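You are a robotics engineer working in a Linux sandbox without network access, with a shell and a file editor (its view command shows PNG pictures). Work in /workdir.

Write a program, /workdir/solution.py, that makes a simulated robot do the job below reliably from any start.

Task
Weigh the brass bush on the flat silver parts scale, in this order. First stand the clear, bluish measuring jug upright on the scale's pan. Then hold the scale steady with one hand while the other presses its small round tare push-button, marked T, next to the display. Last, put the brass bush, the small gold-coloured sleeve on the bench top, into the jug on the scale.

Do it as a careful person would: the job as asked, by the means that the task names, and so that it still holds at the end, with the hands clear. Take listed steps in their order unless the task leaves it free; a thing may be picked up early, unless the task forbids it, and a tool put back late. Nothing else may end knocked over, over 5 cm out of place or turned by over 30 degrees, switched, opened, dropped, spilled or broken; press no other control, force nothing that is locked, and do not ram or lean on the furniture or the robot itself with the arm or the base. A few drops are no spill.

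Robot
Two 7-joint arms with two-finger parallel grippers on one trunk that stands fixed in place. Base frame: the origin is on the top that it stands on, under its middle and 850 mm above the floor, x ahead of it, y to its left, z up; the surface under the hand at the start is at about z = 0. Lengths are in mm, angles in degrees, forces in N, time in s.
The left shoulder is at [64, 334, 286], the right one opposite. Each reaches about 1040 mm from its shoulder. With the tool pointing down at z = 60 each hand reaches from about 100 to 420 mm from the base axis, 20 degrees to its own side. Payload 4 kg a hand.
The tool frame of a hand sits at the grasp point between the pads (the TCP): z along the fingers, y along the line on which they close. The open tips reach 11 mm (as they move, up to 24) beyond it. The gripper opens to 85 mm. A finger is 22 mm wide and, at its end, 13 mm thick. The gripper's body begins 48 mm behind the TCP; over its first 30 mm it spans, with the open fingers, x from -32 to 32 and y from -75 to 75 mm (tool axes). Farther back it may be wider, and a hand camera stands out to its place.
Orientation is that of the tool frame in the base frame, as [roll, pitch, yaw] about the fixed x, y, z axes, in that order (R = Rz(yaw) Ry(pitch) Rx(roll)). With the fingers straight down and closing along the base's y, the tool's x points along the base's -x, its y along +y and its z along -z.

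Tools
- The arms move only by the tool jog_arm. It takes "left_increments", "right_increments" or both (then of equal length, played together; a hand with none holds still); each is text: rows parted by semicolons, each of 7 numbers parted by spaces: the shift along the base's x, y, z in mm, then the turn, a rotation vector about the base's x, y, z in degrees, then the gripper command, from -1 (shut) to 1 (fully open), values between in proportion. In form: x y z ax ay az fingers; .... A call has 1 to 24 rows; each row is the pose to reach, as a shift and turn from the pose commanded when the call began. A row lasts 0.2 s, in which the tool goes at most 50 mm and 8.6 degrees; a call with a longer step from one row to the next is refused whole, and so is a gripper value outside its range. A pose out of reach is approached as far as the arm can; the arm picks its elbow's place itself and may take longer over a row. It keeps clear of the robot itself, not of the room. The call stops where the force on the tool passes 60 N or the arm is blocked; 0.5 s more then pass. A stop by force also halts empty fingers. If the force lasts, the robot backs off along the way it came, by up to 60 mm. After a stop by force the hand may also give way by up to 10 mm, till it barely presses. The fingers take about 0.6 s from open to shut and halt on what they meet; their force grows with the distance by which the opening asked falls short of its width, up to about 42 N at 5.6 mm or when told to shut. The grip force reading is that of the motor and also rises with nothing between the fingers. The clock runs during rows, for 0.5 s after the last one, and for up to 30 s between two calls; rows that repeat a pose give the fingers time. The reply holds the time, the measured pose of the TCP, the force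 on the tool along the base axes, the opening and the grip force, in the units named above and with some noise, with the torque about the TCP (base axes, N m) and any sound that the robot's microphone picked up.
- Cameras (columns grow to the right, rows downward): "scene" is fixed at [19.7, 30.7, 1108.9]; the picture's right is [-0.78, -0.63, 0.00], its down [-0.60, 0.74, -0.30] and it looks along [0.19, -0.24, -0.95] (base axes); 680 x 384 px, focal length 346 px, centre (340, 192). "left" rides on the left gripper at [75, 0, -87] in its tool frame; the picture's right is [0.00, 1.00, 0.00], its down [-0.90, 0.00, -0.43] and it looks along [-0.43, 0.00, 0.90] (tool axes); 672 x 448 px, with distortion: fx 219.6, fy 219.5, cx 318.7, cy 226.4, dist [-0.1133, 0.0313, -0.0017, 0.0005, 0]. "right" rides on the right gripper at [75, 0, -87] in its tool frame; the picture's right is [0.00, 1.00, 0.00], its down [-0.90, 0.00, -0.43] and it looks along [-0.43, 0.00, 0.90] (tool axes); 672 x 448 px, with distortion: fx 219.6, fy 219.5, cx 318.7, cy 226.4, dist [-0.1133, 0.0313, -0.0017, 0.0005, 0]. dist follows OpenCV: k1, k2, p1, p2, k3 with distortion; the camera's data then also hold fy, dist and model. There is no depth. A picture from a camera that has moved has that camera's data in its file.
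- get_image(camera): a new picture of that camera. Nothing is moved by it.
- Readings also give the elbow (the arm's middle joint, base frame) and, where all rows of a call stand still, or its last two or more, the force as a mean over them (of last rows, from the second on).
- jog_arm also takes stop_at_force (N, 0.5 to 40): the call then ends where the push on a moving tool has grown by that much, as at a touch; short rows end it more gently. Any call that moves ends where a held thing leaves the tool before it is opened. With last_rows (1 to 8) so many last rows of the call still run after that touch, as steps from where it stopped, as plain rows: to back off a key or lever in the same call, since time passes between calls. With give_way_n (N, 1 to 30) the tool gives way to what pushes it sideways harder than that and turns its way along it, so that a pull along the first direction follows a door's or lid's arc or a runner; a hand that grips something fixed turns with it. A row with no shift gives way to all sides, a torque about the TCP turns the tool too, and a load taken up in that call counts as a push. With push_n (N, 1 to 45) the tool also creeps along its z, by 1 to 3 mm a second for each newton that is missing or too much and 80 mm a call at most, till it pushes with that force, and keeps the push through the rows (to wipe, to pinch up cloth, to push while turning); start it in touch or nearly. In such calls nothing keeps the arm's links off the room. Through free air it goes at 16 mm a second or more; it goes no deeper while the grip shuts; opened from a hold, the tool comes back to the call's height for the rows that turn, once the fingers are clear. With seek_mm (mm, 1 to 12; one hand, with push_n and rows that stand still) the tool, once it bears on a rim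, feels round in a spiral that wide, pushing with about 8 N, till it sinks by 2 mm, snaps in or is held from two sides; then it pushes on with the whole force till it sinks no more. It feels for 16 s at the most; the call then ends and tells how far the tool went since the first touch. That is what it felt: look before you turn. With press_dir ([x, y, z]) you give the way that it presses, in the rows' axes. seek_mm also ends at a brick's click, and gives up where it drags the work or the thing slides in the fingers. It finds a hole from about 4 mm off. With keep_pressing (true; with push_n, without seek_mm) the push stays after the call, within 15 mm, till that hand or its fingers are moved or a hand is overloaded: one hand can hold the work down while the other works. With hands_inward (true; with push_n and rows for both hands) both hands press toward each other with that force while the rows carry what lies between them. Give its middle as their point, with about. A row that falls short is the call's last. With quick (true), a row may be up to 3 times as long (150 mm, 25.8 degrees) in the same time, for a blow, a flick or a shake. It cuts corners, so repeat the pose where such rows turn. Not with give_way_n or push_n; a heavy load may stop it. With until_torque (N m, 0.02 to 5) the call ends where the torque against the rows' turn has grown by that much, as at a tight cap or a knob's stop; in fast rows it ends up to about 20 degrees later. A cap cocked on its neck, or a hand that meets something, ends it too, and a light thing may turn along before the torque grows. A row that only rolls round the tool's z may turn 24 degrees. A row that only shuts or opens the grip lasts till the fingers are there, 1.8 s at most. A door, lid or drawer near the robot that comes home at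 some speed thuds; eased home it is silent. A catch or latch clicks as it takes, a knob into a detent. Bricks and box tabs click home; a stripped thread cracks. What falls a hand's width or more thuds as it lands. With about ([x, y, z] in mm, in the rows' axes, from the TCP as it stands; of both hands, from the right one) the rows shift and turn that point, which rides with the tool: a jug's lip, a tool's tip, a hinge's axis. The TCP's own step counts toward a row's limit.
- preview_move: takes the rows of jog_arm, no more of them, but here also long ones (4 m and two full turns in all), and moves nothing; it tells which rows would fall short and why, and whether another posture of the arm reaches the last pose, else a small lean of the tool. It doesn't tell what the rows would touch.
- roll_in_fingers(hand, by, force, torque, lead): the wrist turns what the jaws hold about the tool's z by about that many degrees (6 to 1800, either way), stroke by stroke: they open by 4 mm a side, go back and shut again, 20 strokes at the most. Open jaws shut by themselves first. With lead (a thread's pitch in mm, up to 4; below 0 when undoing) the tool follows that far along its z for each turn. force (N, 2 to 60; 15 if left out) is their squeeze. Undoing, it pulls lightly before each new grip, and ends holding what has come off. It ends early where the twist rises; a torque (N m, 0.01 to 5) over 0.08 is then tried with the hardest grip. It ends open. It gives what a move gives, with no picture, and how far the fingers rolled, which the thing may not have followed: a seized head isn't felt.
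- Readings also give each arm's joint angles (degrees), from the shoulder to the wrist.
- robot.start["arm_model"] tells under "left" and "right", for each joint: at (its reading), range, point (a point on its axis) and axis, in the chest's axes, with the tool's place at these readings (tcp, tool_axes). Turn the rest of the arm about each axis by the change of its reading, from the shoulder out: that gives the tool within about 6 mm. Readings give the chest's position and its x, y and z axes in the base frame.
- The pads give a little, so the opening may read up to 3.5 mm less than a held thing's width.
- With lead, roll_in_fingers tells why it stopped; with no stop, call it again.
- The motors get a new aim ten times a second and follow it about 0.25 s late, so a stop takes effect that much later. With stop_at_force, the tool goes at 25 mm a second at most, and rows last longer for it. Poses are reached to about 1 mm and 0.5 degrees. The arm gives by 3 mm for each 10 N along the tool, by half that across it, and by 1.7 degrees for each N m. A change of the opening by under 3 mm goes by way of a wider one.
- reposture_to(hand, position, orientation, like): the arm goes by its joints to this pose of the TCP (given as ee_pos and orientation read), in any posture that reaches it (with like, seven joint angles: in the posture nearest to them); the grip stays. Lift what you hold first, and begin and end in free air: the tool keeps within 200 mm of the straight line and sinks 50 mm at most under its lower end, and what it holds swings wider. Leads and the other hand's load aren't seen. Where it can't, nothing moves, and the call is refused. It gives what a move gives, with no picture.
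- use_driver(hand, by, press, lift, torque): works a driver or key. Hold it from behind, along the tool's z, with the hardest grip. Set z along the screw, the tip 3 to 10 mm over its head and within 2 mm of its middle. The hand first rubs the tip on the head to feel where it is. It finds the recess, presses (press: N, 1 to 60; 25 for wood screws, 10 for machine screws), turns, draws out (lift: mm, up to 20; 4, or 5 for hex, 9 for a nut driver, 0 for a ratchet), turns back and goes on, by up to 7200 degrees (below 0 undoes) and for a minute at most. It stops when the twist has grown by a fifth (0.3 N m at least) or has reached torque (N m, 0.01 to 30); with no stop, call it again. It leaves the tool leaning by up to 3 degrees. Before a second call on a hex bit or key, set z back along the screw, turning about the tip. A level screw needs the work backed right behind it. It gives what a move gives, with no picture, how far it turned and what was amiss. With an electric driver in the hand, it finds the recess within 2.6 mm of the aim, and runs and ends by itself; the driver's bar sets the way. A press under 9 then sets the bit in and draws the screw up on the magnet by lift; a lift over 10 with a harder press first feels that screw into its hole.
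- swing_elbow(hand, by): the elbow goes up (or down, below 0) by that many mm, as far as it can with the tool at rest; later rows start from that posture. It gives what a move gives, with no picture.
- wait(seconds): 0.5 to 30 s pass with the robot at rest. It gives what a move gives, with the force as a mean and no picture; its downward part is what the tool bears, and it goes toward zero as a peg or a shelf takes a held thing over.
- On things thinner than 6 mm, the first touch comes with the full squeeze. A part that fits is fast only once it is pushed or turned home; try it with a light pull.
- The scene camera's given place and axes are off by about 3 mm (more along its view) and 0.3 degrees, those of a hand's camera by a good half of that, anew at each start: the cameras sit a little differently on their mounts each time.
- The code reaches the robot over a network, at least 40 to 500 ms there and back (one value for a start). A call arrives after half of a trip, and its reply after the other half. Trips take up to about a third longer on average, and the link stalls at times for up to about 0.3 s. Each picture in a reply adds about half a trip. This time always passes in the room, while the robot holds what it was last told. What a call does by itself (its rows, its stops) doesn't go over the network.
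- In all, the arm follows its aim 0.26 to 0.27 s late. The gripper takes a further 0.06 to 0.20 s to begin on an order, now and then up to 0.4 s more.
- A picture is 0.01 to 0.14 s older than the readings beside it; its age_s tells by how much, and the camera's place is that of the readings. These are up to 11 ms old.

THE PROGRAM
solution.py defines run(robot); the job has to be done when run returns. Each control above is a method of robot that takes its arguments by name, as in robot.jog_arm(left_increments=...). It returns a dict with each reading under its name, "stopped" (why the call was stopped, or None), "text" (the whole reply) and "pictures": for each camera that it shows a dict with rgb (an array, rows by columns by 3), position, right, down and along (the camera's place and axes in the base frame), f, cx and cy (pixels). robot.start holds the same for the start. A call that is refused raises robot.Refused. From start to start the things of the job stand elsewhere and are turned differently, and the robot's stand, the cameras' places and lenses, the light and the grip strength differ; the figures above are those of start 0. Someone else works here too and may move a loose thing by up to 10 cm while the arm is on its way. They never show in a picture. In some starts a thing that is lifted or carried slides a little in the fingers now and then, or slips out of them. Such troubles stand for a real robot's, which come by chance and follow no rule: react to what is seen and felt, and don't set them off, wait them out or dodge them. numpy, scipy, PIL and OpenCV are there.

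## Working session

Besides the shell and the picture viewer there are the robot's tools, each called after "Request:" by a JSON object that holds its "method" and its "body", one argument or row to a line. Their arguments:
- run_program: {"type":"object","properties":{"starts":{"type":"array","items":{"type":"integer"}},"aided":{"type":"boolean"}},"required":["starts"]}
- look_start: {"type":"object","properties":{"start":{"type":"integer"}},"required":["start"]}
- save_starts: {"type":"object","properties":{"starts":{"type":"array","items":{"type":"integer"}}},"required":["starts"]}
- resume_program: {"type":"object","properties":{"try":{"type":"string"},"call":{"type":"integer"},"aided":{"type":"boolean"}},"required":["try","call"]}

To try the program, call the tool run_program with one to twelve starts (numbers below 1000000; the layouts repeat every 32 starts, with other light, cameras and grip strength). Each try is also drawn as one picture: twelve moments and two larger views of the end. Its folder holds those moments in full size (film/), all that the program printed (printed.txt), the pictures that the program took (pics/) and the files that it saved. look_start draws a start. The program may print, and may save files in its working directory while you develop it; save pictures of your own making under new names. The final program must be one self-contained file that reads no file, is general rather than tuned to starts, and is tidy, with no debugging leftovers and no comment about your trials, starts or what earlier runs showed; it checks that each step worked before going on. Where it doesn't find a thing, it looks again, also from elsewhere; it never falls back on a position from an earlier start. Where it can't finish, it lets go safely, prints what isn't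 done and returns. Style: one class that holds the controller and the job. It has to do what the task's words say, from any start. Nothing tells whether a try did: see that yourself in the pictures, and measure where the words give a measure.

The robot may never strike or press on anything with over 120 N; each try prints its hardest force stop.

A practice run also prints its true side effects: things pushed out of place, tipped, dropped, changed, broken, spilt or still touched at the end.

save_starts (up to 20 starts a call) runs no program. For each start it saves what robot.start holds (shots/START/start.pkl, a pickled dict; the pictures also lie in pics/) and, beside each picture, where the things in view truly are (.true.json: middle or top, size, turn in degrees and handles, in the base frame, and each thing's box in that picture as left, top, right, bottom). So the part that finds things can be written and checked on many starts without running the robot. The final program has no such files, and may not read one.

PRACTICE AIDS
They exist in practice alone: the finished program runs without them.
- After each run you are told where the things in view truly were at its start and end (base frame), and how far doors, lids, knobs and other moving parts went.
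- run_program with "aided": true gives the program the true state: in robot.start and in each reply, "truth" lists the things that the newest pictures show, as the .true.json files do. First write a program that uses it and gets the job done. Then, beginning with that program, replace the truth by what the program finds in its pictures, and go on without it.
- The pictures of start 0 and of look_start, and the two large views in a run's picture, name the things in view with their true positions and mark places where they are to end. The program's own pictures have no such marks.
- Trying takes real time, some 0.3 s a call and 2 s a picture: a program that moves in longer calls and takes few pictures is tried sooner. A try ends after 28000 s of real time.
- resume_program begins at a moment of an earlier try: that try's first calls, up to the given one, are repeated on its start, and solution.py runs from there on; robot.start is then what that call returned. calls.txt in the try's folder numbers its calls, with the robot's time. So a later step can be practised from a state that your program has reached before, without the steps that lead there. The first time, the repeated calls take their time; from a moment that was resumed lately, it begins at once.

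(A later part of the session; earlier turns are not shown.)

```bash
cd /workdir && cat build.sh && wc -l src/*.py && ./build.sh final && wc solution.py && sed -n 1,260p solution.py
```

```text
#!/bin/bash
cd /workdir; touch src/d_vision.py
cat src/a_head.py src/b_kin.py src/c_things.py src/d_vision.py src/e_job.py > dev/job.py
case $1 in
 aided) cat dev/job.py dev/logwrap.py dev/stub.py > solution.py;;
 log) cat dev/job.py dev/logwrap.py dev/logrun.py > solution.py;;
 final) cp dev/job.py solution.py;;
esac
   14 src/a_head.py
  227 src/b_kin.py
   86 src/c_things.py
  349 src/d_vision.py
  775 src/e_job.py
 1451 total
 1451  8232 71025 solution.py
"""Weigh the brass bush: jug onto the scale, tare while holding the scale, bush into the jug.

Lengths are in mm, angles in degrees and forces in N, all in the robot's base frame.
"""
import itertools

import cv2
import numpy as np
from scipy import ndimage, optimize
from scipy.spatial.transform import Rotation

HANDS = ("left", "right")
CAMERAS = ("scene", *HANDS)
UP = np.array([0.0, 0.0, 1.0])

# ---------------------------------------------------------------- the robot's shape
# The left arm, stretched upward; the right arm is its mirror image.
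MIRROR = {"left": np.array([1.0, 1.0, 1.0]), "right": np.array([1.0, -1.0, 1.0])}
SHOULDER = np.array([60.0, 330.0, 285.7])
ROBOT_FEET = np.array([SHOULDER, np.zeros(3), SHOULDER * MIRROR["right"]])
JOINT_STEPS = np.array([[0, 0, 0], [0, 0, 0], [0, 11.8, 210.4], [0, 0, 210.4],
                        [0, -12.8, 208.4], [0, 0, 105.9], [0, -0.3, 309.5]])
UPPER_ARM, FOREARM, WRIST_TO_TCP = 420.8, 314.3, 309.5
JOINT_LOW = np.array([-175.0, -126, -175, 2, -175, -117, -175])
JOINT_HIGH = np.array([175.0, 126, 175, 145, 175, 117, 175])
TIP_REACH, TIP_HALF_WIDTH, KNUCKLE_SETBACK, FULL_OPENING = 24.0, 11.0, 27.0, 85.0
TIP_HALF_EDGE, HAND_CAMERA = 10.0, np.array([75.0, 0.0, -87.0])

# Balls that cover an arm: link, then x, y, z and radius in that link's frame.
ARM_BALLS = np.array([
    [1, 0, 18, 85, 56], [1, 0, 12, 150, 52], [2, 0, 0, 0, 52], [2, 0, 0, 65, 52],
    [2, 0, 8, 135, 56], [2, 0, 18, 210, 56], [2, 0, -34, 210, 56],
    [3, 0, -34, 75, 46], [3, 0, -20, 145, 44], [4, 0, 0, 0, 42], [4, 0, -8, 55, 44],
    [4, 0, 18, 106, 46], [4, 0, -18, 106, 46], [5, 0, 10, 55, 44], [5, 0, 0, 105, 43]])
UPPER_ARM_BALLS = 7
# Balls that cover the gripper's body and its cameras, in the tool frame.
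PALM_BALLS = np.array([
    [0, 0, -170, 44], [50, 24, -182, 33], [50, -24, -182, 33], [0, 0, -128, 43],
    [-38, 0, -135, 22], [0, 0, -90, 42], [0, 44, -78, 27], [0, -44, -78, 27], [78, 0, -94, 25]])
KNUCKLE_BALLS = np.array([[0, 66, -45, 14], [0, -66, -45, 14], [0, 62, -65, 16], [0, -62, -65, 16]])
BODY_BALLS = len(ARM_BALLS) + len(PALM_BALLS)

ARM_STYLES = np.array(list(itertools.product((0, -15, 15, -35, 35), (1, -1), (1, -1))))
PARKED = np.array([-25.0, 0, 0, 90, 0, 90, 0])


def ball_chain(start, end, radius, spacing=None):
    """Balls (x, y, z, radius) along a line."""
    count = int(np.linalg.norm(np.subtract(end, start)) / (spacing or radius)) + 2
    return np.c_[np.linspace(start, end, count), np.full(count, radius)]


TRUNK_BALLS = np.vstack(
    [[[0, 0, 15, 60], [-135, 0, 830, 95]],
     ball_chain((45, 0, 85), (-100, 0, 95), 44, 36),
     ball_chain((-10, 0, 120), (-155, 0, 740), 24, 28)])
COLUMN_BALLS = np.vstack([ball_chain((60, 330, 20), (60, 330, 200), 54, 46),
                          [[60, 352, 280, 58], [60, 310, 280, 58]]])


def mirrored(hand, balls):
    return balls * np.append(MIRROR[hand], 1.0)


def hand_balls(opening):
    """Balls that cover the gripper at this opening, in the tool frame."""
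    half, ahead = opening / 2, TIP_REACH - 13 * (opening / FULL_OPENING) ** 3
    fingers = [[0, side * y, z, r] for side in (1, -1) for y, z, r in (
        (half + 4, ahead - 13, 13), (half + 8, ahead - 34, 17), (half + 18, ahead - 55, 21),
        (38 + half / 2, -52, 19), (half / 2 + 6, -48, 23))]
    return np.vstack([PALM_BALLS, fingers])


# ---------------------------------------------------------------- geometry and kinematics
def turn(axis, degrees):
    """Rotation matrices about the coordinate axis 0, 1 or 2."""
    angle = np.radians(degrees)
    i, j = (axis + 1) % 3, (axis + 2) % 3
    matrix = np.zeros(np.shape(angle) + (3, 3))
    matrix[..., axis, axis] = 1
    matrix[..., i, i] = matrix[..., j, j] = np.cos(angle)
    matrix[..., j, i] = np.sin(angle)
    matrix[..., i, j] = -matrix[..., j, i]
    return matrix


def apply(matrix, vector):
    return np.einsum("...ij,...j->...i", matrix, vector)


def unit(vector):
    return vector / np.maximum(np.linalg.norm(vector, axis=-1, keepdims=True), 1e-9)


def wrap(degrees):
    return (degrees + 180.0) % 360.0 - 180.0


def heading(degrees):
    """Level unit vectors."""
    return turn(2, degrees)[..., 0]


def bearing(vector):
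    return np.degrees(np.arctan2(vector[..., 1], vector[..., 0]))


def make_pose(position, yaw, tilt=0.0, lean=0.0):
    """Tool poses as x, y, z, yaw, tilt, lean.

    The fingers point down with the hand's camera toward yaw; lean swings them toward that
    side, tilt swings them along the line on which they close.
    """
    position = np.asarray(position, float)
    return np.stack(np.broadcast_arrays(*np.moveaxis(position, -1, 0), yaw, tilt, lean), -1)


def pose_axes(pose):
    return (turn(2, pose[..., 3]) @ turn(0, pose[..., 4]) @ turn(1, -pose[..., 5])
            @ np.diag([1.0, -1.0, -1.0]))


def pose_from(position, axes):
    yaw, tilt, lean = Rotation.from_matrix(axes * [1, -1, -1]).as_euler("ZXY", degrees=True).T
    return make_pose(position, yaw, tilt, -lean)


def raised(pose, height):
    return pose + np.multiply.outer(height, [0, 0, 1.0, 0, 0, 0])


def placed(balls, position, axes):
    """Balls given in a frame, for one or many poses of that frame."""
    centres = balls[:, :3] @ np.swapaxes(axes, -1, -2) + np.asarray(position)[..., None, :]
    radii = np.broadcast_to(balls[:, 3:], centres.shape[:-1] + (1,))
    return np.concatenate([centres, radii], -1)


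def gaps(balls, others):
    """Distance from each ball to the nearest of the others."""
    centres, targets = balls[..., :3], np.swapaxes(others[..., :3], -1, -2)
    squared = ((centres ** 2).sum(-1)[..., None] - 2 * centres @ targets
               + (targets ** 2).sum(-2)[..., None, :])
    return (np.sqrt(np.maximum(squared, 0)) - others[..., None, :, 3]).min(-1) - balls[..., 3]


def link_frames(joints):
    """Origins and axes of the left arm's links; the last is the tool frame."""
    angles = joints * [-1, 1, 1, 1, 1, 1, 1] + [0, 0, 0, 0, 0, 0, 180]
    origin, axes, frames = SHOULDER, np.eye(3), []
    for k, step in enumerate(JOINT_STEPS):
        origin = origin + axes @ step
        axes = axes @ turn(1 if k % 2 else 2, angles[..., k])
        frames.append((origin, axes))
    return frames


def mirrored_frame(hand, position, axes):
    return position * MIRROR[hand], axes * np.outer(MIRROR[hand], MIRROR[hand])


def tool_frame(hand, joints):
    return mirrored_frame(hand, *link_frames(joints)[-1])


def arm_balls(hand, joints, tool):
    """Balls that cover the moving arm, followed by the given balls of the tool frame."""
    frames = link_frames(joints)
    parts = [placed(ARM_BALLS[ARM_BALLS[:, 0] == k, 1:], *frames[k]) for k in range(1, 6)]
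    parts.append(placed(mirrored(hand, tool), *frames[6]))
    return mirrored(hand, np.concatenate(parts, -2))


def zyz_angles(matrix, sign):
    """Angles a, b, c of Rz(a) Ry(b) Rz(c), with b of the given sign."""
    first = np.arctan2(sign * matrix[..., 1, 2], sign * matrix[..., 0, 2])
    last = np.arctan2(sign * matrix[..., 2, 1], -sign * matrix[..., 2, 0])
    return np.degrees([first, sign * np.arccos(np.clip(matrix[..., 2, 2], -1, 1)), last])


def solve_arm(hand, pose, style):
    """Joint angles for tool poses, NaN where there are none.

    A style is the elbow's swing from its highest place and the signs of joints 2 and 6.
    """
    position, axes = mirrored_frame(hand, pose[..., :3], pose_axes(pose))
    swing, shoulder_sign, wrist_sign = np.moveaxis(np.asarray(style, float), -1, 0)
    swing = np.radians(swing)[..., None]
    wrist = position - WRIST_TO_TCP * axes[..., 2] - SHOULDER
    for _ in range(3):
        span = np.linalg.norm(wrist, axis=-1)
        cosine = (span ** 2 - UPPER_ARM ** 2 - FOREARM ** 2) / (2 * UPPER_ARM * FOREARM)
        bend = np.arccos(np.clip(cosine, -1, 1))
        lift = np.arctan2(FOREARM * np.sin(bend), UPPER_ARM + FOREARM * np.cos(bend))[..., None]
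        along = unit(wrist)
        side = unit(np.cross(UP, along))
        outward = np.cos(swing) * np.cross(along, side) + np.sin(swing) * side
        upper = np.cos(lift) * along + np.sin(lift) * outward
        hinge = np.cross(outward, along)
        elbow_axes = np.stack([np.cross(hinge, upper), hinge, upper], -1)
        q1, q2, q3 = zyz_angles(elbow_axes, shoulder_sign)
        q4 = np.broadcast_to(np.degrees(bend), q1.shape)
        rest = np.swapaxes(elbow_axes @ turn(1, q4), -1, -2) @ axes @ turn(2, 180.0)
        joints = np.stack([-q1, q2, q3, q4, *zyz_angles(rest, wrist_sign)], -1)
        miss = position - link_frames(joints)[-1][0]
        wrist = wrist + miss
    return np.where(np.linalg.norm(miss, axis=-1, keepdims=True) < 4.0, joints, np.nan)


def nudge_arm(hand, pose, joints):
    """Joint angles for tool poses, found near the given ones; NaN where there are none."""
    position, axes = mirrored_frame(hand, pose[..., :3], pose_axes(pose))
    for _ in range(7):
        frames = link_frames(joints)
        tcp, facing = frames[-1]
        spins = [frame[..., 1 if k % 2 else 2] * (1 if k else -1)
                 for k, (_, frame) in enumerate(frames)]
        jacobian = np.stack([np.concatenate([np.cross(spin, tcp - origin), 300 * spin], -1)
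                             for spin, (origin, _) in zip(spins, frames)], -1)
        miss = np.concatenate([position - tcp, 150 * np.cross(facing, axes, axis=-2).sum(-1)], -1)
        transposed = np.swapaxes(jacobian, -1, -2)
        step = transposed @ np.linalg.solve(jacobian @ transposed + 100 * np.eye(6), miss[..., None])
        joints = joints + np.clip(np.degrees(step[..., 0]), -20, 20)
    return np.where(np.linalg.norm(miss, axis=-1, keepdims=True) < 2.0, joints, np.nan)


def joint_path(corners, step=3.0):
    """Closely spaced postures on straight lines through the given ones."""
    return np.vstack([np.linspace(a, b, int(np.abs(b - a).max() / step) + 2)
                      for a, b in zip(corners[:-1], corners[1:])])


def combinations(*values):
    """All combinations of the given values, as one array for each."""
    return np.array(list(itertools.product(*values)), float).T


def joint_room(joints):
    """Degrees left to the nearest joint limit."""
    room = np.minimum(joints - JOINT_LOW, JOINT_HIGH - joints).min(-1)
    return np.nan_to_num(room, nan=-1.0)


# ---------------------------------------------------------------- the things of the job
# A thing's place is x, y, z of the middle of its foot and its yaw.
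SCALE_HALF, SCALE_CORNER, SCALE_TOP = np.array([85.0, 110.0]), 18.0, 18.0
PAN = np.array([0.0, 18.0, SCALE_TOP])
BUTTON, BUTTON_RADIUS = np.array([54.7, -86.2, 21.0]), 9.0
DISPLAY, DISPLAY_HALF = np.array([0.0, -86.0, SCALE_TOP]), np.array([30.0, 12.0])
# A hold must stay off the pan, or its force is tared too: beside the display or on the rear rim.
HOLD_SPOTS = np.array([[-62, -87, SCALE_TOP], *([x, 104, SCALE_TOP] for x in (-52, 0, 52))])

# The jug's yaw points along its handle; the spout is opposite.
JUG_HEIGHT, JUG_RIM, JUG_FOOT, JUG_SPOUT = 145.0, 60.0, 49.0, 72.0
PINCH_HEIGHT = JUG_HEIGHT - 12
JUG_SLOPE = np.degrees(np.arctan((JUG_RIM - JUG_FOOT) / JUG_HEIGHT))
JUG_BALLS = np.array(
    [[*(JUG_FOOT + z / 13 - 25) * heading(angle)[:2], z, 29]
     for z in (22, 70, 120) for angle in range(0, 360, 60)]
    + [[-52, 0, 130, 22], [80, 0, 118, 22], [93, 0, 85, 18], [93, 0, 50, 18]])
```

```bash
cd /workdir && sed -n 260,680p solution.py
```

```text
    + [[-52, 0, 130, 22], [80, 0, 118, 22], [93, 0, 85, 18], [93, 0, 50, 18]])
HANDLE_LINE = np.array([[x, 0.0, z] for x, z in (
    (68, 125), (76, 125), (84, 124), (92, 120), (96, 108), (96, 92), (96, 76), (95, 58))])

BUSH_HEIGHT, BUSH_SLEEVE, BUSH_FLANGE = 32.0, 15.0, 20.0
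# Cones with about the bush's silhouette: height of the foot, radius there and at the top, length.
BUSH_STANDING, BUSH_LYING = (0.0, BUSH_FLANGE, BUSH_SLEEVE, BUSH_HEIGHT), (13.0, 17.0, 17.0, 10.0)

# Upright cones that enclose a thing: x, y, top, radius there and taper, in its own frame.
POSTS = {"jug": np.array([[0, 0, JUG_HEIGHT, 61, 0.075], [74, 0, 134, 13, 0], [92, 0, 132, 13, 0],
                          [-58, 0, JUG_HEIGHT, 15, 0.3]]),
         "bush": np.array([[0, 0, BUSH_HEIGHT, BUSH_FLANGE, 0]])}
HELD_BALLS = {"jug": JUG_BALLS, "bush": np.array([[0, 0, BUSH_HEIGHT / 2, 25.0]])}
FOOTPRINTS = {"scale": 130.0, "jug": 100.0, "bush": 35.0}

# Cells of the space over the bench, up to the height that other things on it may have.
CLUTTER_TOP, CELL = 290.0, 20.0
CELLS = np.stack(np.mgrid[-400:900:CELL, -1000:1000:CELL, 30:CLUTTER_TOP:CELL], -1)
SEARCH_POINTS = np.array([[250, -180, 0], [250, 180, 0], [220, -560, 0], [220, 560, 0],
                          [500, -250, 0], [500, 250, 0], [-100, -560, 0], [-100, 560, 0]], float)


def on_thing(place, offset):
    """Base-frame points from points in a thing's own frame."""
    return place[..., :3] + apply(turn(2, place[..., 3]), np.asarray(offset, float))


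def within_thing(place, point):
    """Points in a thing's own frame from base-frame points."""
    return (point - place[:3]) @ turn(2, place[3])


def apart(a, b):
    """Level distance between places or points."""
    return np.linalg.norm(a[..., :2] - b[..., :2], axis=-1)


def post_gaps(balls, posts):
    """Distance from each ball to the nearest upright cone."""
    above = balls[..., None, 2] - posts[:, 2]
    aside = apart(balls[..., None, :], posts) - posts[:, 3] - posts[:, 4] * np.minimum(above, 0)
    return np.hypot(np.maximum(aside, 0), np.maximum(above, 0)).min(-1) - balls[..., 3]


def pinch_pose(jug, grasp):
    """Tool poses that pinch the jug's wall; a grasp is angle from the handle, side and lean."""
    angle, side, lean = grasp
    outward = jug[..., 3] + angle
    position = jug[..., :3] + (JUG_RIM - 3) * heading(outward) + PINCH_HEIGHT * UP
    return make_pose(position, outward + 90 * side, JUG_SLOPE * side, lean)


def touch_pose(point, yaw, lean):
    """Tool poses that put the lowest edge of the shut fingertips on a point."""
    pose = make_pose(point, yaw, 0.0, lean)
    edge = np.stack(np.broadcast_arrays(-TIP_HALF_WIDTH * np.sign(lean), 0.0, TIP_REACH), -1)
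    pose[..., :3] -= apply(pose_axes(pose), edge)
    return pose


def shortfall(value, enough):
    """0 where a value is large enough, rising to 1 as it falls to zero."""
    return np.maximum(1 - value / enough, 0) ** 2


def ranked(cost):
    """Indices of the finite costs, cheapest first."""
    return np.argsort(cost)[:np.isfinite(cost).sum()]


# ---------------------------------------------------------------- pictures
LIGHT, BLUE, GREEN = range(3)


def project(view, points):
    """Pixel column and row of points; far outside the picture for those behind the camera."""
    local = (points - view["position"]) @ view["axes"]
    depth = np.maximum(local[..., 2], 0.2 * np.abs(local[..., :2]).max(-1) + 1e-6)
    x, y = local[..., 0] / depth, local[..., 1] / depth
    k1, k2, p1, p2, k3 = view["dist"]
    r2 = np.minimum(x * x + y * y, 5.0)
    gain = 1 + r2 * (k1 + r2 * (k2 + r2 * k3))
    bent = np.stack([x * gain + 2 * p1 * x * y + p2 * (r2 + 2 * x * x),
                     y * gain + 2 * p2 * x * y + p1 * (r2 + 2 * y * y)], -1)
    return bent * view["focal"] + view["centre"]


def make_view(picture, balls):
    """A picture as brightness and tints relative to the bench's wood, with the robot masked."""
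    dist = picture.get("dist")
    view = {"position": np.array(picture["position"], float),
            "axes": np.array([picture[axis] for axis in ("right", "down", "along")], float).T,
            "focal": np.array([picture["f"], picture.get("fy") or picture["f"]]),
            "centre": np.array([picture["cx"], picture["cy"]]),
            "dist": np.zeros(5) if dist is None else np.array(dist, float)}
    rgb = cv2.GaussianBlur(np.asarray(picture["rgb"], np.float32), (0, 0), 0.6)
    red, green, blue = np.moveaxis(np.log(rgb + 8), -1, 0)
    layers = np.dstack([(red + green) / 2, blue - red, green - (2 * red + blue) / 3])
    brown = (np.abs(layers[..., BLUE] + 0.8) < 0.5) & (np.abs(layers[..., GREEN]) < 0.15)
    layers -= np.median(layers[brown] if brown.sum() > 500 else layers.reshape(-1, 3), axis=0)

    robot = np.full(rgb.shape[:2], 1e4, np.float32)
    rays = balls[:, :3] - view["position"]
    ranges = np.linalg.norm(rays, axis=-1)
    for k in np.argsort(-ranges):
        radius, along = balls[k, 3], rays[k] / ranges[k]
        if ranges[k] > radius + 10 and along @ view["axes"][:, 2] > 0.1:
            side = unit(np.cross(along, view["axes"][:, 0]))
            ring = heading(np.arange(0, 360, 20)) @ [side, np.cross(along, side), along]
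            spread = radius / np.sqrt(1 - (radius / ranges[k]) ** 2)
            outline = project(view, balls[k, :3] + spread * ring)
            cv2.fillPoly(robot, [outline.round().astype(np.int32)], float(ranges[k] - radius))
    view["layers"] = np.dstack([layers, robot]).astype(np.float32)
    return view


def sample(view, points):
    """Brightness and tints at points; NaN where they are out of the picture or hidden."""
    pixels = project(view, points).reshape(-1, 2).astype(np.float32)
    rows = np.resize(pixels, (len(pixels) // 256 + 1, 256, 2))
    values = cv2.remap(view["layers"], rows, None, cv2.INTER_LINEAR).reshape(-1, 4)
    values = values[:len(pixels)].reshape(points.shape[:-1] + (4,))
    inside = ((pixels > 0) & (pixels < np.array(view["layers"].shape[1::-1]) - 1)).all(-1)
    shown = (inside.reshape(points.shape[:-1])
             & (values[..., 3] > np.linalg.norm(points - view["position"], axis=-1)))
    return np.where(shown[..., None], values[..., :3], np.nan)


def pixel_size(view, points):
    return np.linalg.norm(points - view["position"], axis=-1) / view["focal"][0]


def mean_shown(values, weights=1.0, least=0.0):
    """Weighted mean of the values that are shown; below the least share, the rest count as 0."""
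    weights = np.broadcast_to(weights, values.shape)
    shown = (weights * np.isfinite(values)).sum(-1)
    return np.nansum(weights * values, -1) / np.maximum(shown, least * weights.sum(-1) + 1e-6)


def both_sides(view, points, outward, blur):
    """Samples just inside and just outside an outline."""
    reach = np.maximum(blur, 1.3 * pixel_size(view, points))[..., None]
    return sample(view, points - reach * outward), sample(view, points + reach * outward)


def cone_outline(view, places, foot, top, height):
    """Points, outward directions and weights along the silhouettes of upright, tapering things."""
    toward = view["position"] - places[:, :3]
    ratio = (foot + (top - foot) * toward[:, 2:] / height) / apart(toward, np.zeros(2))[:, None]
    half = np.degrees(np.arccos(np.clip(ratio, -1, 1)))
    arc, side = np.linspace(-1, 1, 20), np.array([0.2, 0.4, 0.6, 0.8])
    angles = bearing(toward)[:, None] + np.hstack(
        [half * arc, half + 0 * side, 180 + (180 - half) * arc, -half + 0 * side])
    level = np.concatenate([0 * arc, side, 1 + 0 * arc, side[::-1]])[:, None]
    outward = heading(angles)
    points = places[:, None, :3] + (foot + (top - foot) * level) * outward + height * level * UP
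    rays = unit(points - view["position"])
    weights = np.linalg.norm(np.roll(rays, 1, 1) - np.roll(rays, -1, 1), axis=-1)
    weights *= np.where(level[:, 0] < 1, ratio < 1, 1) * np.where(level[:, 0] > 0, ratio > -1, 1)
    return points, outward, weights


def rounded_outline(middle, half, corner, count):
    """Points and outward directions along a level rectangle with round corners."""
    points = np.append(half, 0) * heading(np.linspace(0, 360, count, endpoint=False)) * 1.5
    core = np.append(half - corner, 0)
    nearest = np.clip(points, -core, core)
    outward = unit(points - nearest)
    return middle + nearest + corner * outward, outward


def fit_scale(view, places, blur):
    """How well the scale's plate explains the picture at each place, 1 at best."""
    points, outward = rounded_outline(SCALE_TOP * UP, SCALE_HALF, SCALE_CORNER, 48)
    inner, outer = both_sides(view, on_thing(places[:, None], points),
                              apply(turn(2, places[:, None, 3]), outward), blur)
    edge = np.tanh((inner - outer)[..., BLUE] / 0.2)
    edge[(inner[..., BLUE] > 0.6) & (inner[..., LIGHT] < 0.4)] = 0
    edge[(inner[..., BLUE] > 0.5) & (outer[..., BLUE] > 0.55)] = np.nan
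    return mean_shown(np.maximum(edge, -0.1), least=0.4)


def silver_share(view, place):
    """How much of the scale's top looks like silver, or like the jug in front of it."""
    x, y = combinations(range(-75, 76, 15), range(-100, 101, 20))
    values = sample(view, on_thing(place, np.c_[x, y, SCALE_TOP + 0 * x]))
    silver = (np.abs(values[:, BLUE] - 0.45) < 0.3) & (values[:, LIGHT] > -0.7)
    return mean_shown(np.maximum(silver, jug_tint(values)))


def fit_controls(view, places, blur):
    """How well the scale's greenish display and dark button show at each place."""
    fit = 0
    for outline, contrast in (
            (rounded_outline(DISPLAY, DISPLAY_HALF, 2.0, 20), [0, 0, 1 / 0.06]),
            (rounded_outline(BUTTON, np.full(2, BUTTON_RADIUS), BUTTON_RADIUS, 12), [-1 / 0.5, 0, 0])):
        inner, outer = both_sides(view, on_thing(places[:, None], outline[0]),
                                  apply(turn(2, places[:, None, 3]), outline[1]), min(blur, 3))
        fit = fit + mean_shown(np.tanh((inner - outer) @ contrast), least=0.8) / 2
    return fit


def jug_tint(values):
    """1 for the tint of the jug, falling to 0 for others."""
    return np.exp(-((values[..., BLUE] - 0.76) / 0.24) ** 4 - ((values[..., GREEN] - 0.1) / 0.06) ** 4
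                  - (values[..., LIGHT] / 0.55) ** 4)


def fit_jug(view, places, blur, spout=JUG_SPOUT - JUG_RIM):
    points, outward, weights = cone_outline(view, places, JUG_FOOT, JUG_RIM, JUG_HEIGHT)
    beside = np.abs(wrap(bearing(outward) - places[:, 3:] - 180))
    level = (points[..., 2] - places[:, 2:3]) / JUG_HEIGHT
    points += (spout * shortfall(beside, 48) * level ** 6)[..., None] * outward
    inner, outer = both_sides(view, points, outward, blur)
    edge = np.tanh(np.abs(inner - outer)[..., BLUE] / 0.25) * (1 - jug_tint(outer) / 2)
    body = jug_tint(sample(view, points - 12 * outward))
    return mean_shown(edge * body, weights, least=0.5)


def fit_handle(view, places):
    """How well the jug's handle and spout show at each place."""
    points = on_thing(places[:, None], HANDLE_LINE)
    along = apply(turn(2, places[:, None, 3]), np.gradient(HANDLE_LINE, axis=0))
    across = 16 * unit(np.cross(along, points - view["position"]))
    left, middle, right = (sample(view, points + k * across)[..., BLUE] for k in (-1, 0, 1))
    ridge = np.tanh((middle - np.maximum(left, right)) / 0.15)
    spout = sample(view, on_thing(places, [-JUG_SPOUT + 6, 0, JUG_HEIGHT - 2]))
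    return (np.nan_to_num(np.maximum(ridge, 0), nan=0.25).mean(-1)
            + 0.15 * np.nan_to_num(jug_tint(spout), nan=0.5))


def gold_tint(values):
    """1 for the tint of brass, falling to 0 for wood, orange, lemon and others."""
    blue, green = values[..., BLUE], values[..., GREEN]
    return (np.clip((3 * green - blue - 0.1) / 0.2, 0, 1) * np.clip((0.22 - green) / 0.06, 0, 1)
            * np.clip((green + blue / 3 + 0.42) / 0.1, 0, 1))


def fit_bush(view, places, blur, shape):
    points, outward, weights = cone_outline(view, places + [0, 0, shape[0], 0], *shape[1:])
    inner, outer = both_sides(view, points, outward, max(blur, 2))
    step = inner - outer
    edge = np.tanh(np.hypot(np.maximum(3 * step[..., GREEN] - step[..., BLUE], 0) / 0.3,
                            step[..., LIGHT] / 0.8))
    body = np.fmax(gold_tint(inner), gold_tint(sample(view, points - 8 * outward)))
    around = sample(view, points + 12 * outward)
    around = np.maximum(gold_tint(around), np.clip(-around[..., BLUE] / 0.4 - 0.5, 0, 1))
    lemon = np.clip((sample(view, points - 6 * outward)[..., GREEN] - 0.2) / 0.06, 0, 1)
    return (mean_shown(edge * body, weights, least=0.6) * (1 - mean_shown(around, weights))
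            * (1 - mean_shown(lemon, weights)) ** 2)


def refined(fit, place, turning=0.0):
    """The best place near a rough one; turning is the degrees to try for each mm."""
    x, y, yaw = combinations((0, -1, 1), (0, -1, 1), (0, -turning, turning) if turning else (0,))
    for step in (6.0, 3.0, 1.5, 0.7):
        for _ in range(4):
            trials = place + step * np.c_[x, y, 0 * x, yaw]
            best = fit(trials, step).argmax()
            place = trials[best]
            if not best:
                break
    return place


def peaks(places, scores, spacing, count):
    """The best places, kept apart from each other."""
    chosen, scores = [], scores.copy()
    while len(chosen) < count and len(scores) and scores.max() > 0.1:
        chosen.append(places[scores.argmax()])
        scores[apart(places, chosen[-1]) < spacing] = 0
    return chosen


def bench_grid(step):
    """Places all over the part of the bench that the arms can reach."""
    x, y = np.meshgrid(np.arange(-250, 850, step), np.arange(-1000, 1000, step), indexing="ij")
    return np.stack([x, y, 0 * x, 0 * x], -1).astype(float)


def standing(places, scale):
    """The places with their feet on the bench or, where it lies under them, on the scale."""
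    places = places * [1, 1, 0, 1]
    if scale is not None:
        over = (np.abs(within_thing(scale, places[..., :3])[..., :2]) < SCALE_HALF).all(-1)
        places[..., 2] = SCALE_TOP * over
    return places


def alike(places, known, distance, degrees=180.0):
    """Whether places lie near a known one, if there is one."""
    if known is None:
        return np.zeros(places.shape[:-1], bool)
    return (apart(places, known) < distance) & (np.abs(wrap(places[..., 3] - known[3])) <= degrees)


def best_of(candidates):
    """The place of the highest score, or None."""
    return max(candidates, key=lambda candidate: candidate[0], default=(0, None))[1]


def aligned_scale(view, place):
    return refined(lambda places, blur: fit_scale(view, places, blur)
                   + fit_controls(view, places, blur) / 2, place, 0.6)


def rough_scales(view):
    """Places where a silver plate of the scale's size may lie."""
    step = 6.0
    grid = bench_grid(step)
    values = sample(view, grid[..., :3] + SCALE_TOP * UP)
    silver = np.clip(values[..., BLUE] / 0.15 - 1.6, -1, 1)
    silver[jug_tint(values) > 0.5] = 0
    silver = np.nan_to_num(silver).astype(np.float32)
    cells = step * np.dstack([*np.mgrid[-27:28, -27:28], np.zeros((55, 55))])
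    yaws, responses = np.arange(0.0, 180.0, 10.0), []
    for yaw in yaws:
        outside = (np.abs(cells @ turn(2, yaw))[..., :2] - SCALE_HALF).max(-1)
        band = (np.abs(outside) < 22) * -np.sign(outside)
        responses.append(cv2.filter2D(silver, -1, band / np.abs(band).sum(),
                                      borderType=cv2.BORDER_CONSTANT))
    grid[..., 3] = yaws[np.argmax(responses, 0)]
    return peaks(grid.reshape(-1, 4), np.max(responses, 0).ravel(), 45, 6)


def locate_scale(view, places):
    """The scale's place; its controls must show unless it lies about as it was last seen."""
    known, found = places.get("scale"), []
    for place in rough_scales(view) + ([] if known is None else [known]):
        place = refined(lambda some, blur: fit_scale(view, some, blur), place, 0.6)
        ends = place + np.array([[0, 0, 0, 0], [0, 0, 0, 180]])
        proof = fit_controls(view, ends, 3) + 0.3 * alike(ends, known, 130, 20)
        place = aligned_scale(view, ends[proof.argmax()])
        fit, controls = fit_scale(view, place[None], 3)[0], fit_controls(view, place[None], 2)[0]
        unmoved = alike(place, known, 20, 8)
        if (fit > 0.55 and silver_share(view, place) > 0.6
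                and (controls > 0.3 or alike(place, known, 130, 20))):
            found.append((fit + max(controls, 0) + 0.08 * unmoved,
                          place if controls > 0.3 or unmoved else None))
    return best_of(found)


def locate_jug(view, places):
    """The upright jug's place; its handle must show unless it stands near where it was."""
    known, scale, found = places.get("jug"), places.get("scale"), []
    if view["position"][2] < JUG_HEIGHT + SCALE_TOP + 25:
        return None
    grid = standing(bench_grid(9.0).reshape(-1, 4), scale)
    tint = jug_tint(sample(view, grid[:, None, :3] + np.outer([20, 55, 90, 125], UP)))
    grid = grid[mean_shown(tint, least=0.25) > 0.5]
    for place in peaks(grid, fit_jug(view, grid, 7, 0), 40, 3) + ([] if known is None else [known]):
        for spout in (0, JUG_SPOUT - JUG_RIM):
            place = standing(refined(
                lambda some, blur: fit_jug(view, standing(some, scale), blur, spout), place), scale)
            turned = np.c_[np.tile(place[:3], (120, 1)), np.arange(-180, 180, 3)]
            score = fit_handle(view, turned) + fit_jug(view, turned, 2)
            if alike(place, known, 130):
                score += 0.4 * shortfall(np.abs(wrap(turned[:, 3] - known[3])), 60) ** 0.5
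            place = turned[ndimage.gaussian_filter1d(score, 1.5, mode="wrap").argmax()]
        fit, handle = fit_jug(view, place[None], 4)[0], fit_handle(view, place[None])[0]
        if (fit > 0.5 and alike(place, known, 20)
                or fit > 0.62 and (handle > 0.5 or alike(place, known, 130))):
            found.append((fit + 0.05 * alike(place, known, 20), place))
    return best_of(found)


def locate_bush(view, places, shape=BUSH_STANDING):
    known, scale, found = places.get("bush"), places.get("scale"), []
    grid = standing(bench_grid(5.0), scale)
    tint = np.nan_to_num(gold_tint(sample(view, grid[..., :3] + BUSH_HEIGHT / 2 * UP)))
    grid = grid[ndimage.uniform_filter(tint, 5) > 0.25]
    for place in peaks(grid, fit_bush(view, grid, 4, shape), 25, 4):
        place = standing(refined(
            lambda some, blur: fit_bush(view, standing(some, scale), blur, shape), place), scale)
        score = fit_bush(view, place[None], 4, shape)[0] + 0.1 * alike(place, known, 130)
        if score > 0.65:
            found.append((score, place))
    return best_of(found)


def locate_handled_bush(view, places):
    """Once lifted, the bush may also lie on its side; that counts from above, near where it was."""
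    place = locate_bush(view, places)
    if place is None:
        lying, eye = locate_bush(view, places, BUSH_LYING), view["position"]
        if lying is not None and alike(lying, places.get("bush"), 300) and apart(lying, eye) < eye[2]:
            return lying
    return place


LOCATORS = {"scale": locate_scale, "jug": locate_jug, "bush": locate_bush}


def read_display(view, scale):
    """True if the display shows a single digit, False if it shows more, None if it is illegible."""
    place = aligned_scale(view, scale)
    x, y = np.meshgrid(np.arange(-26.0, 27), np.arange(-7.0, 8))
    values = sample(view, on_thing(place, DISPLAY + np.dstack([x, y, 0 * x])))
    if np.isnan(values).any() or fit_controls(view, place[None], 2)[0] < 0.3:
        return None
    ink = np.percentile(values[..., LIGHT], 85) - np.sort(values[..., LIGHT], 0)[:5].mean(0)
    digit, unit_sign = ink[14:25].max(), ink[29:40].max()
    sides = np.array([ink[1:9].max(), ink[-9:-1].max()]) / max(min(digit, unit_sign), 1e-3)
    if min(digit, unit_sign) < 0.15:
        return None
    return True if sides.max() < 0.35 else False if sides.min() > 0.5 else None


def carve(view):
    """The cells through which a picture shows bare wood, and those where it shows other things."""
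    eye = view["position"]
    below = eye[2] - CELLS[..., 2:]
    bench = eye + (CELLS - eye) * eye[2] / np.maximum(below, 40)
    values = sample(view, bench[..., None, :] + 8 * heading([0, 120, 240]))
    shown = np.isfinite(values).all((-1, -2)) & (below[..., 0] > 40)
    wood = (np.abs(values) < [0.7, 0.2, 0.05]).all((-1, -2))
    return shown & wood, shown & ~wood


# ---------------------------------------------------------------- the controller and the job
class BushWeigher:
```

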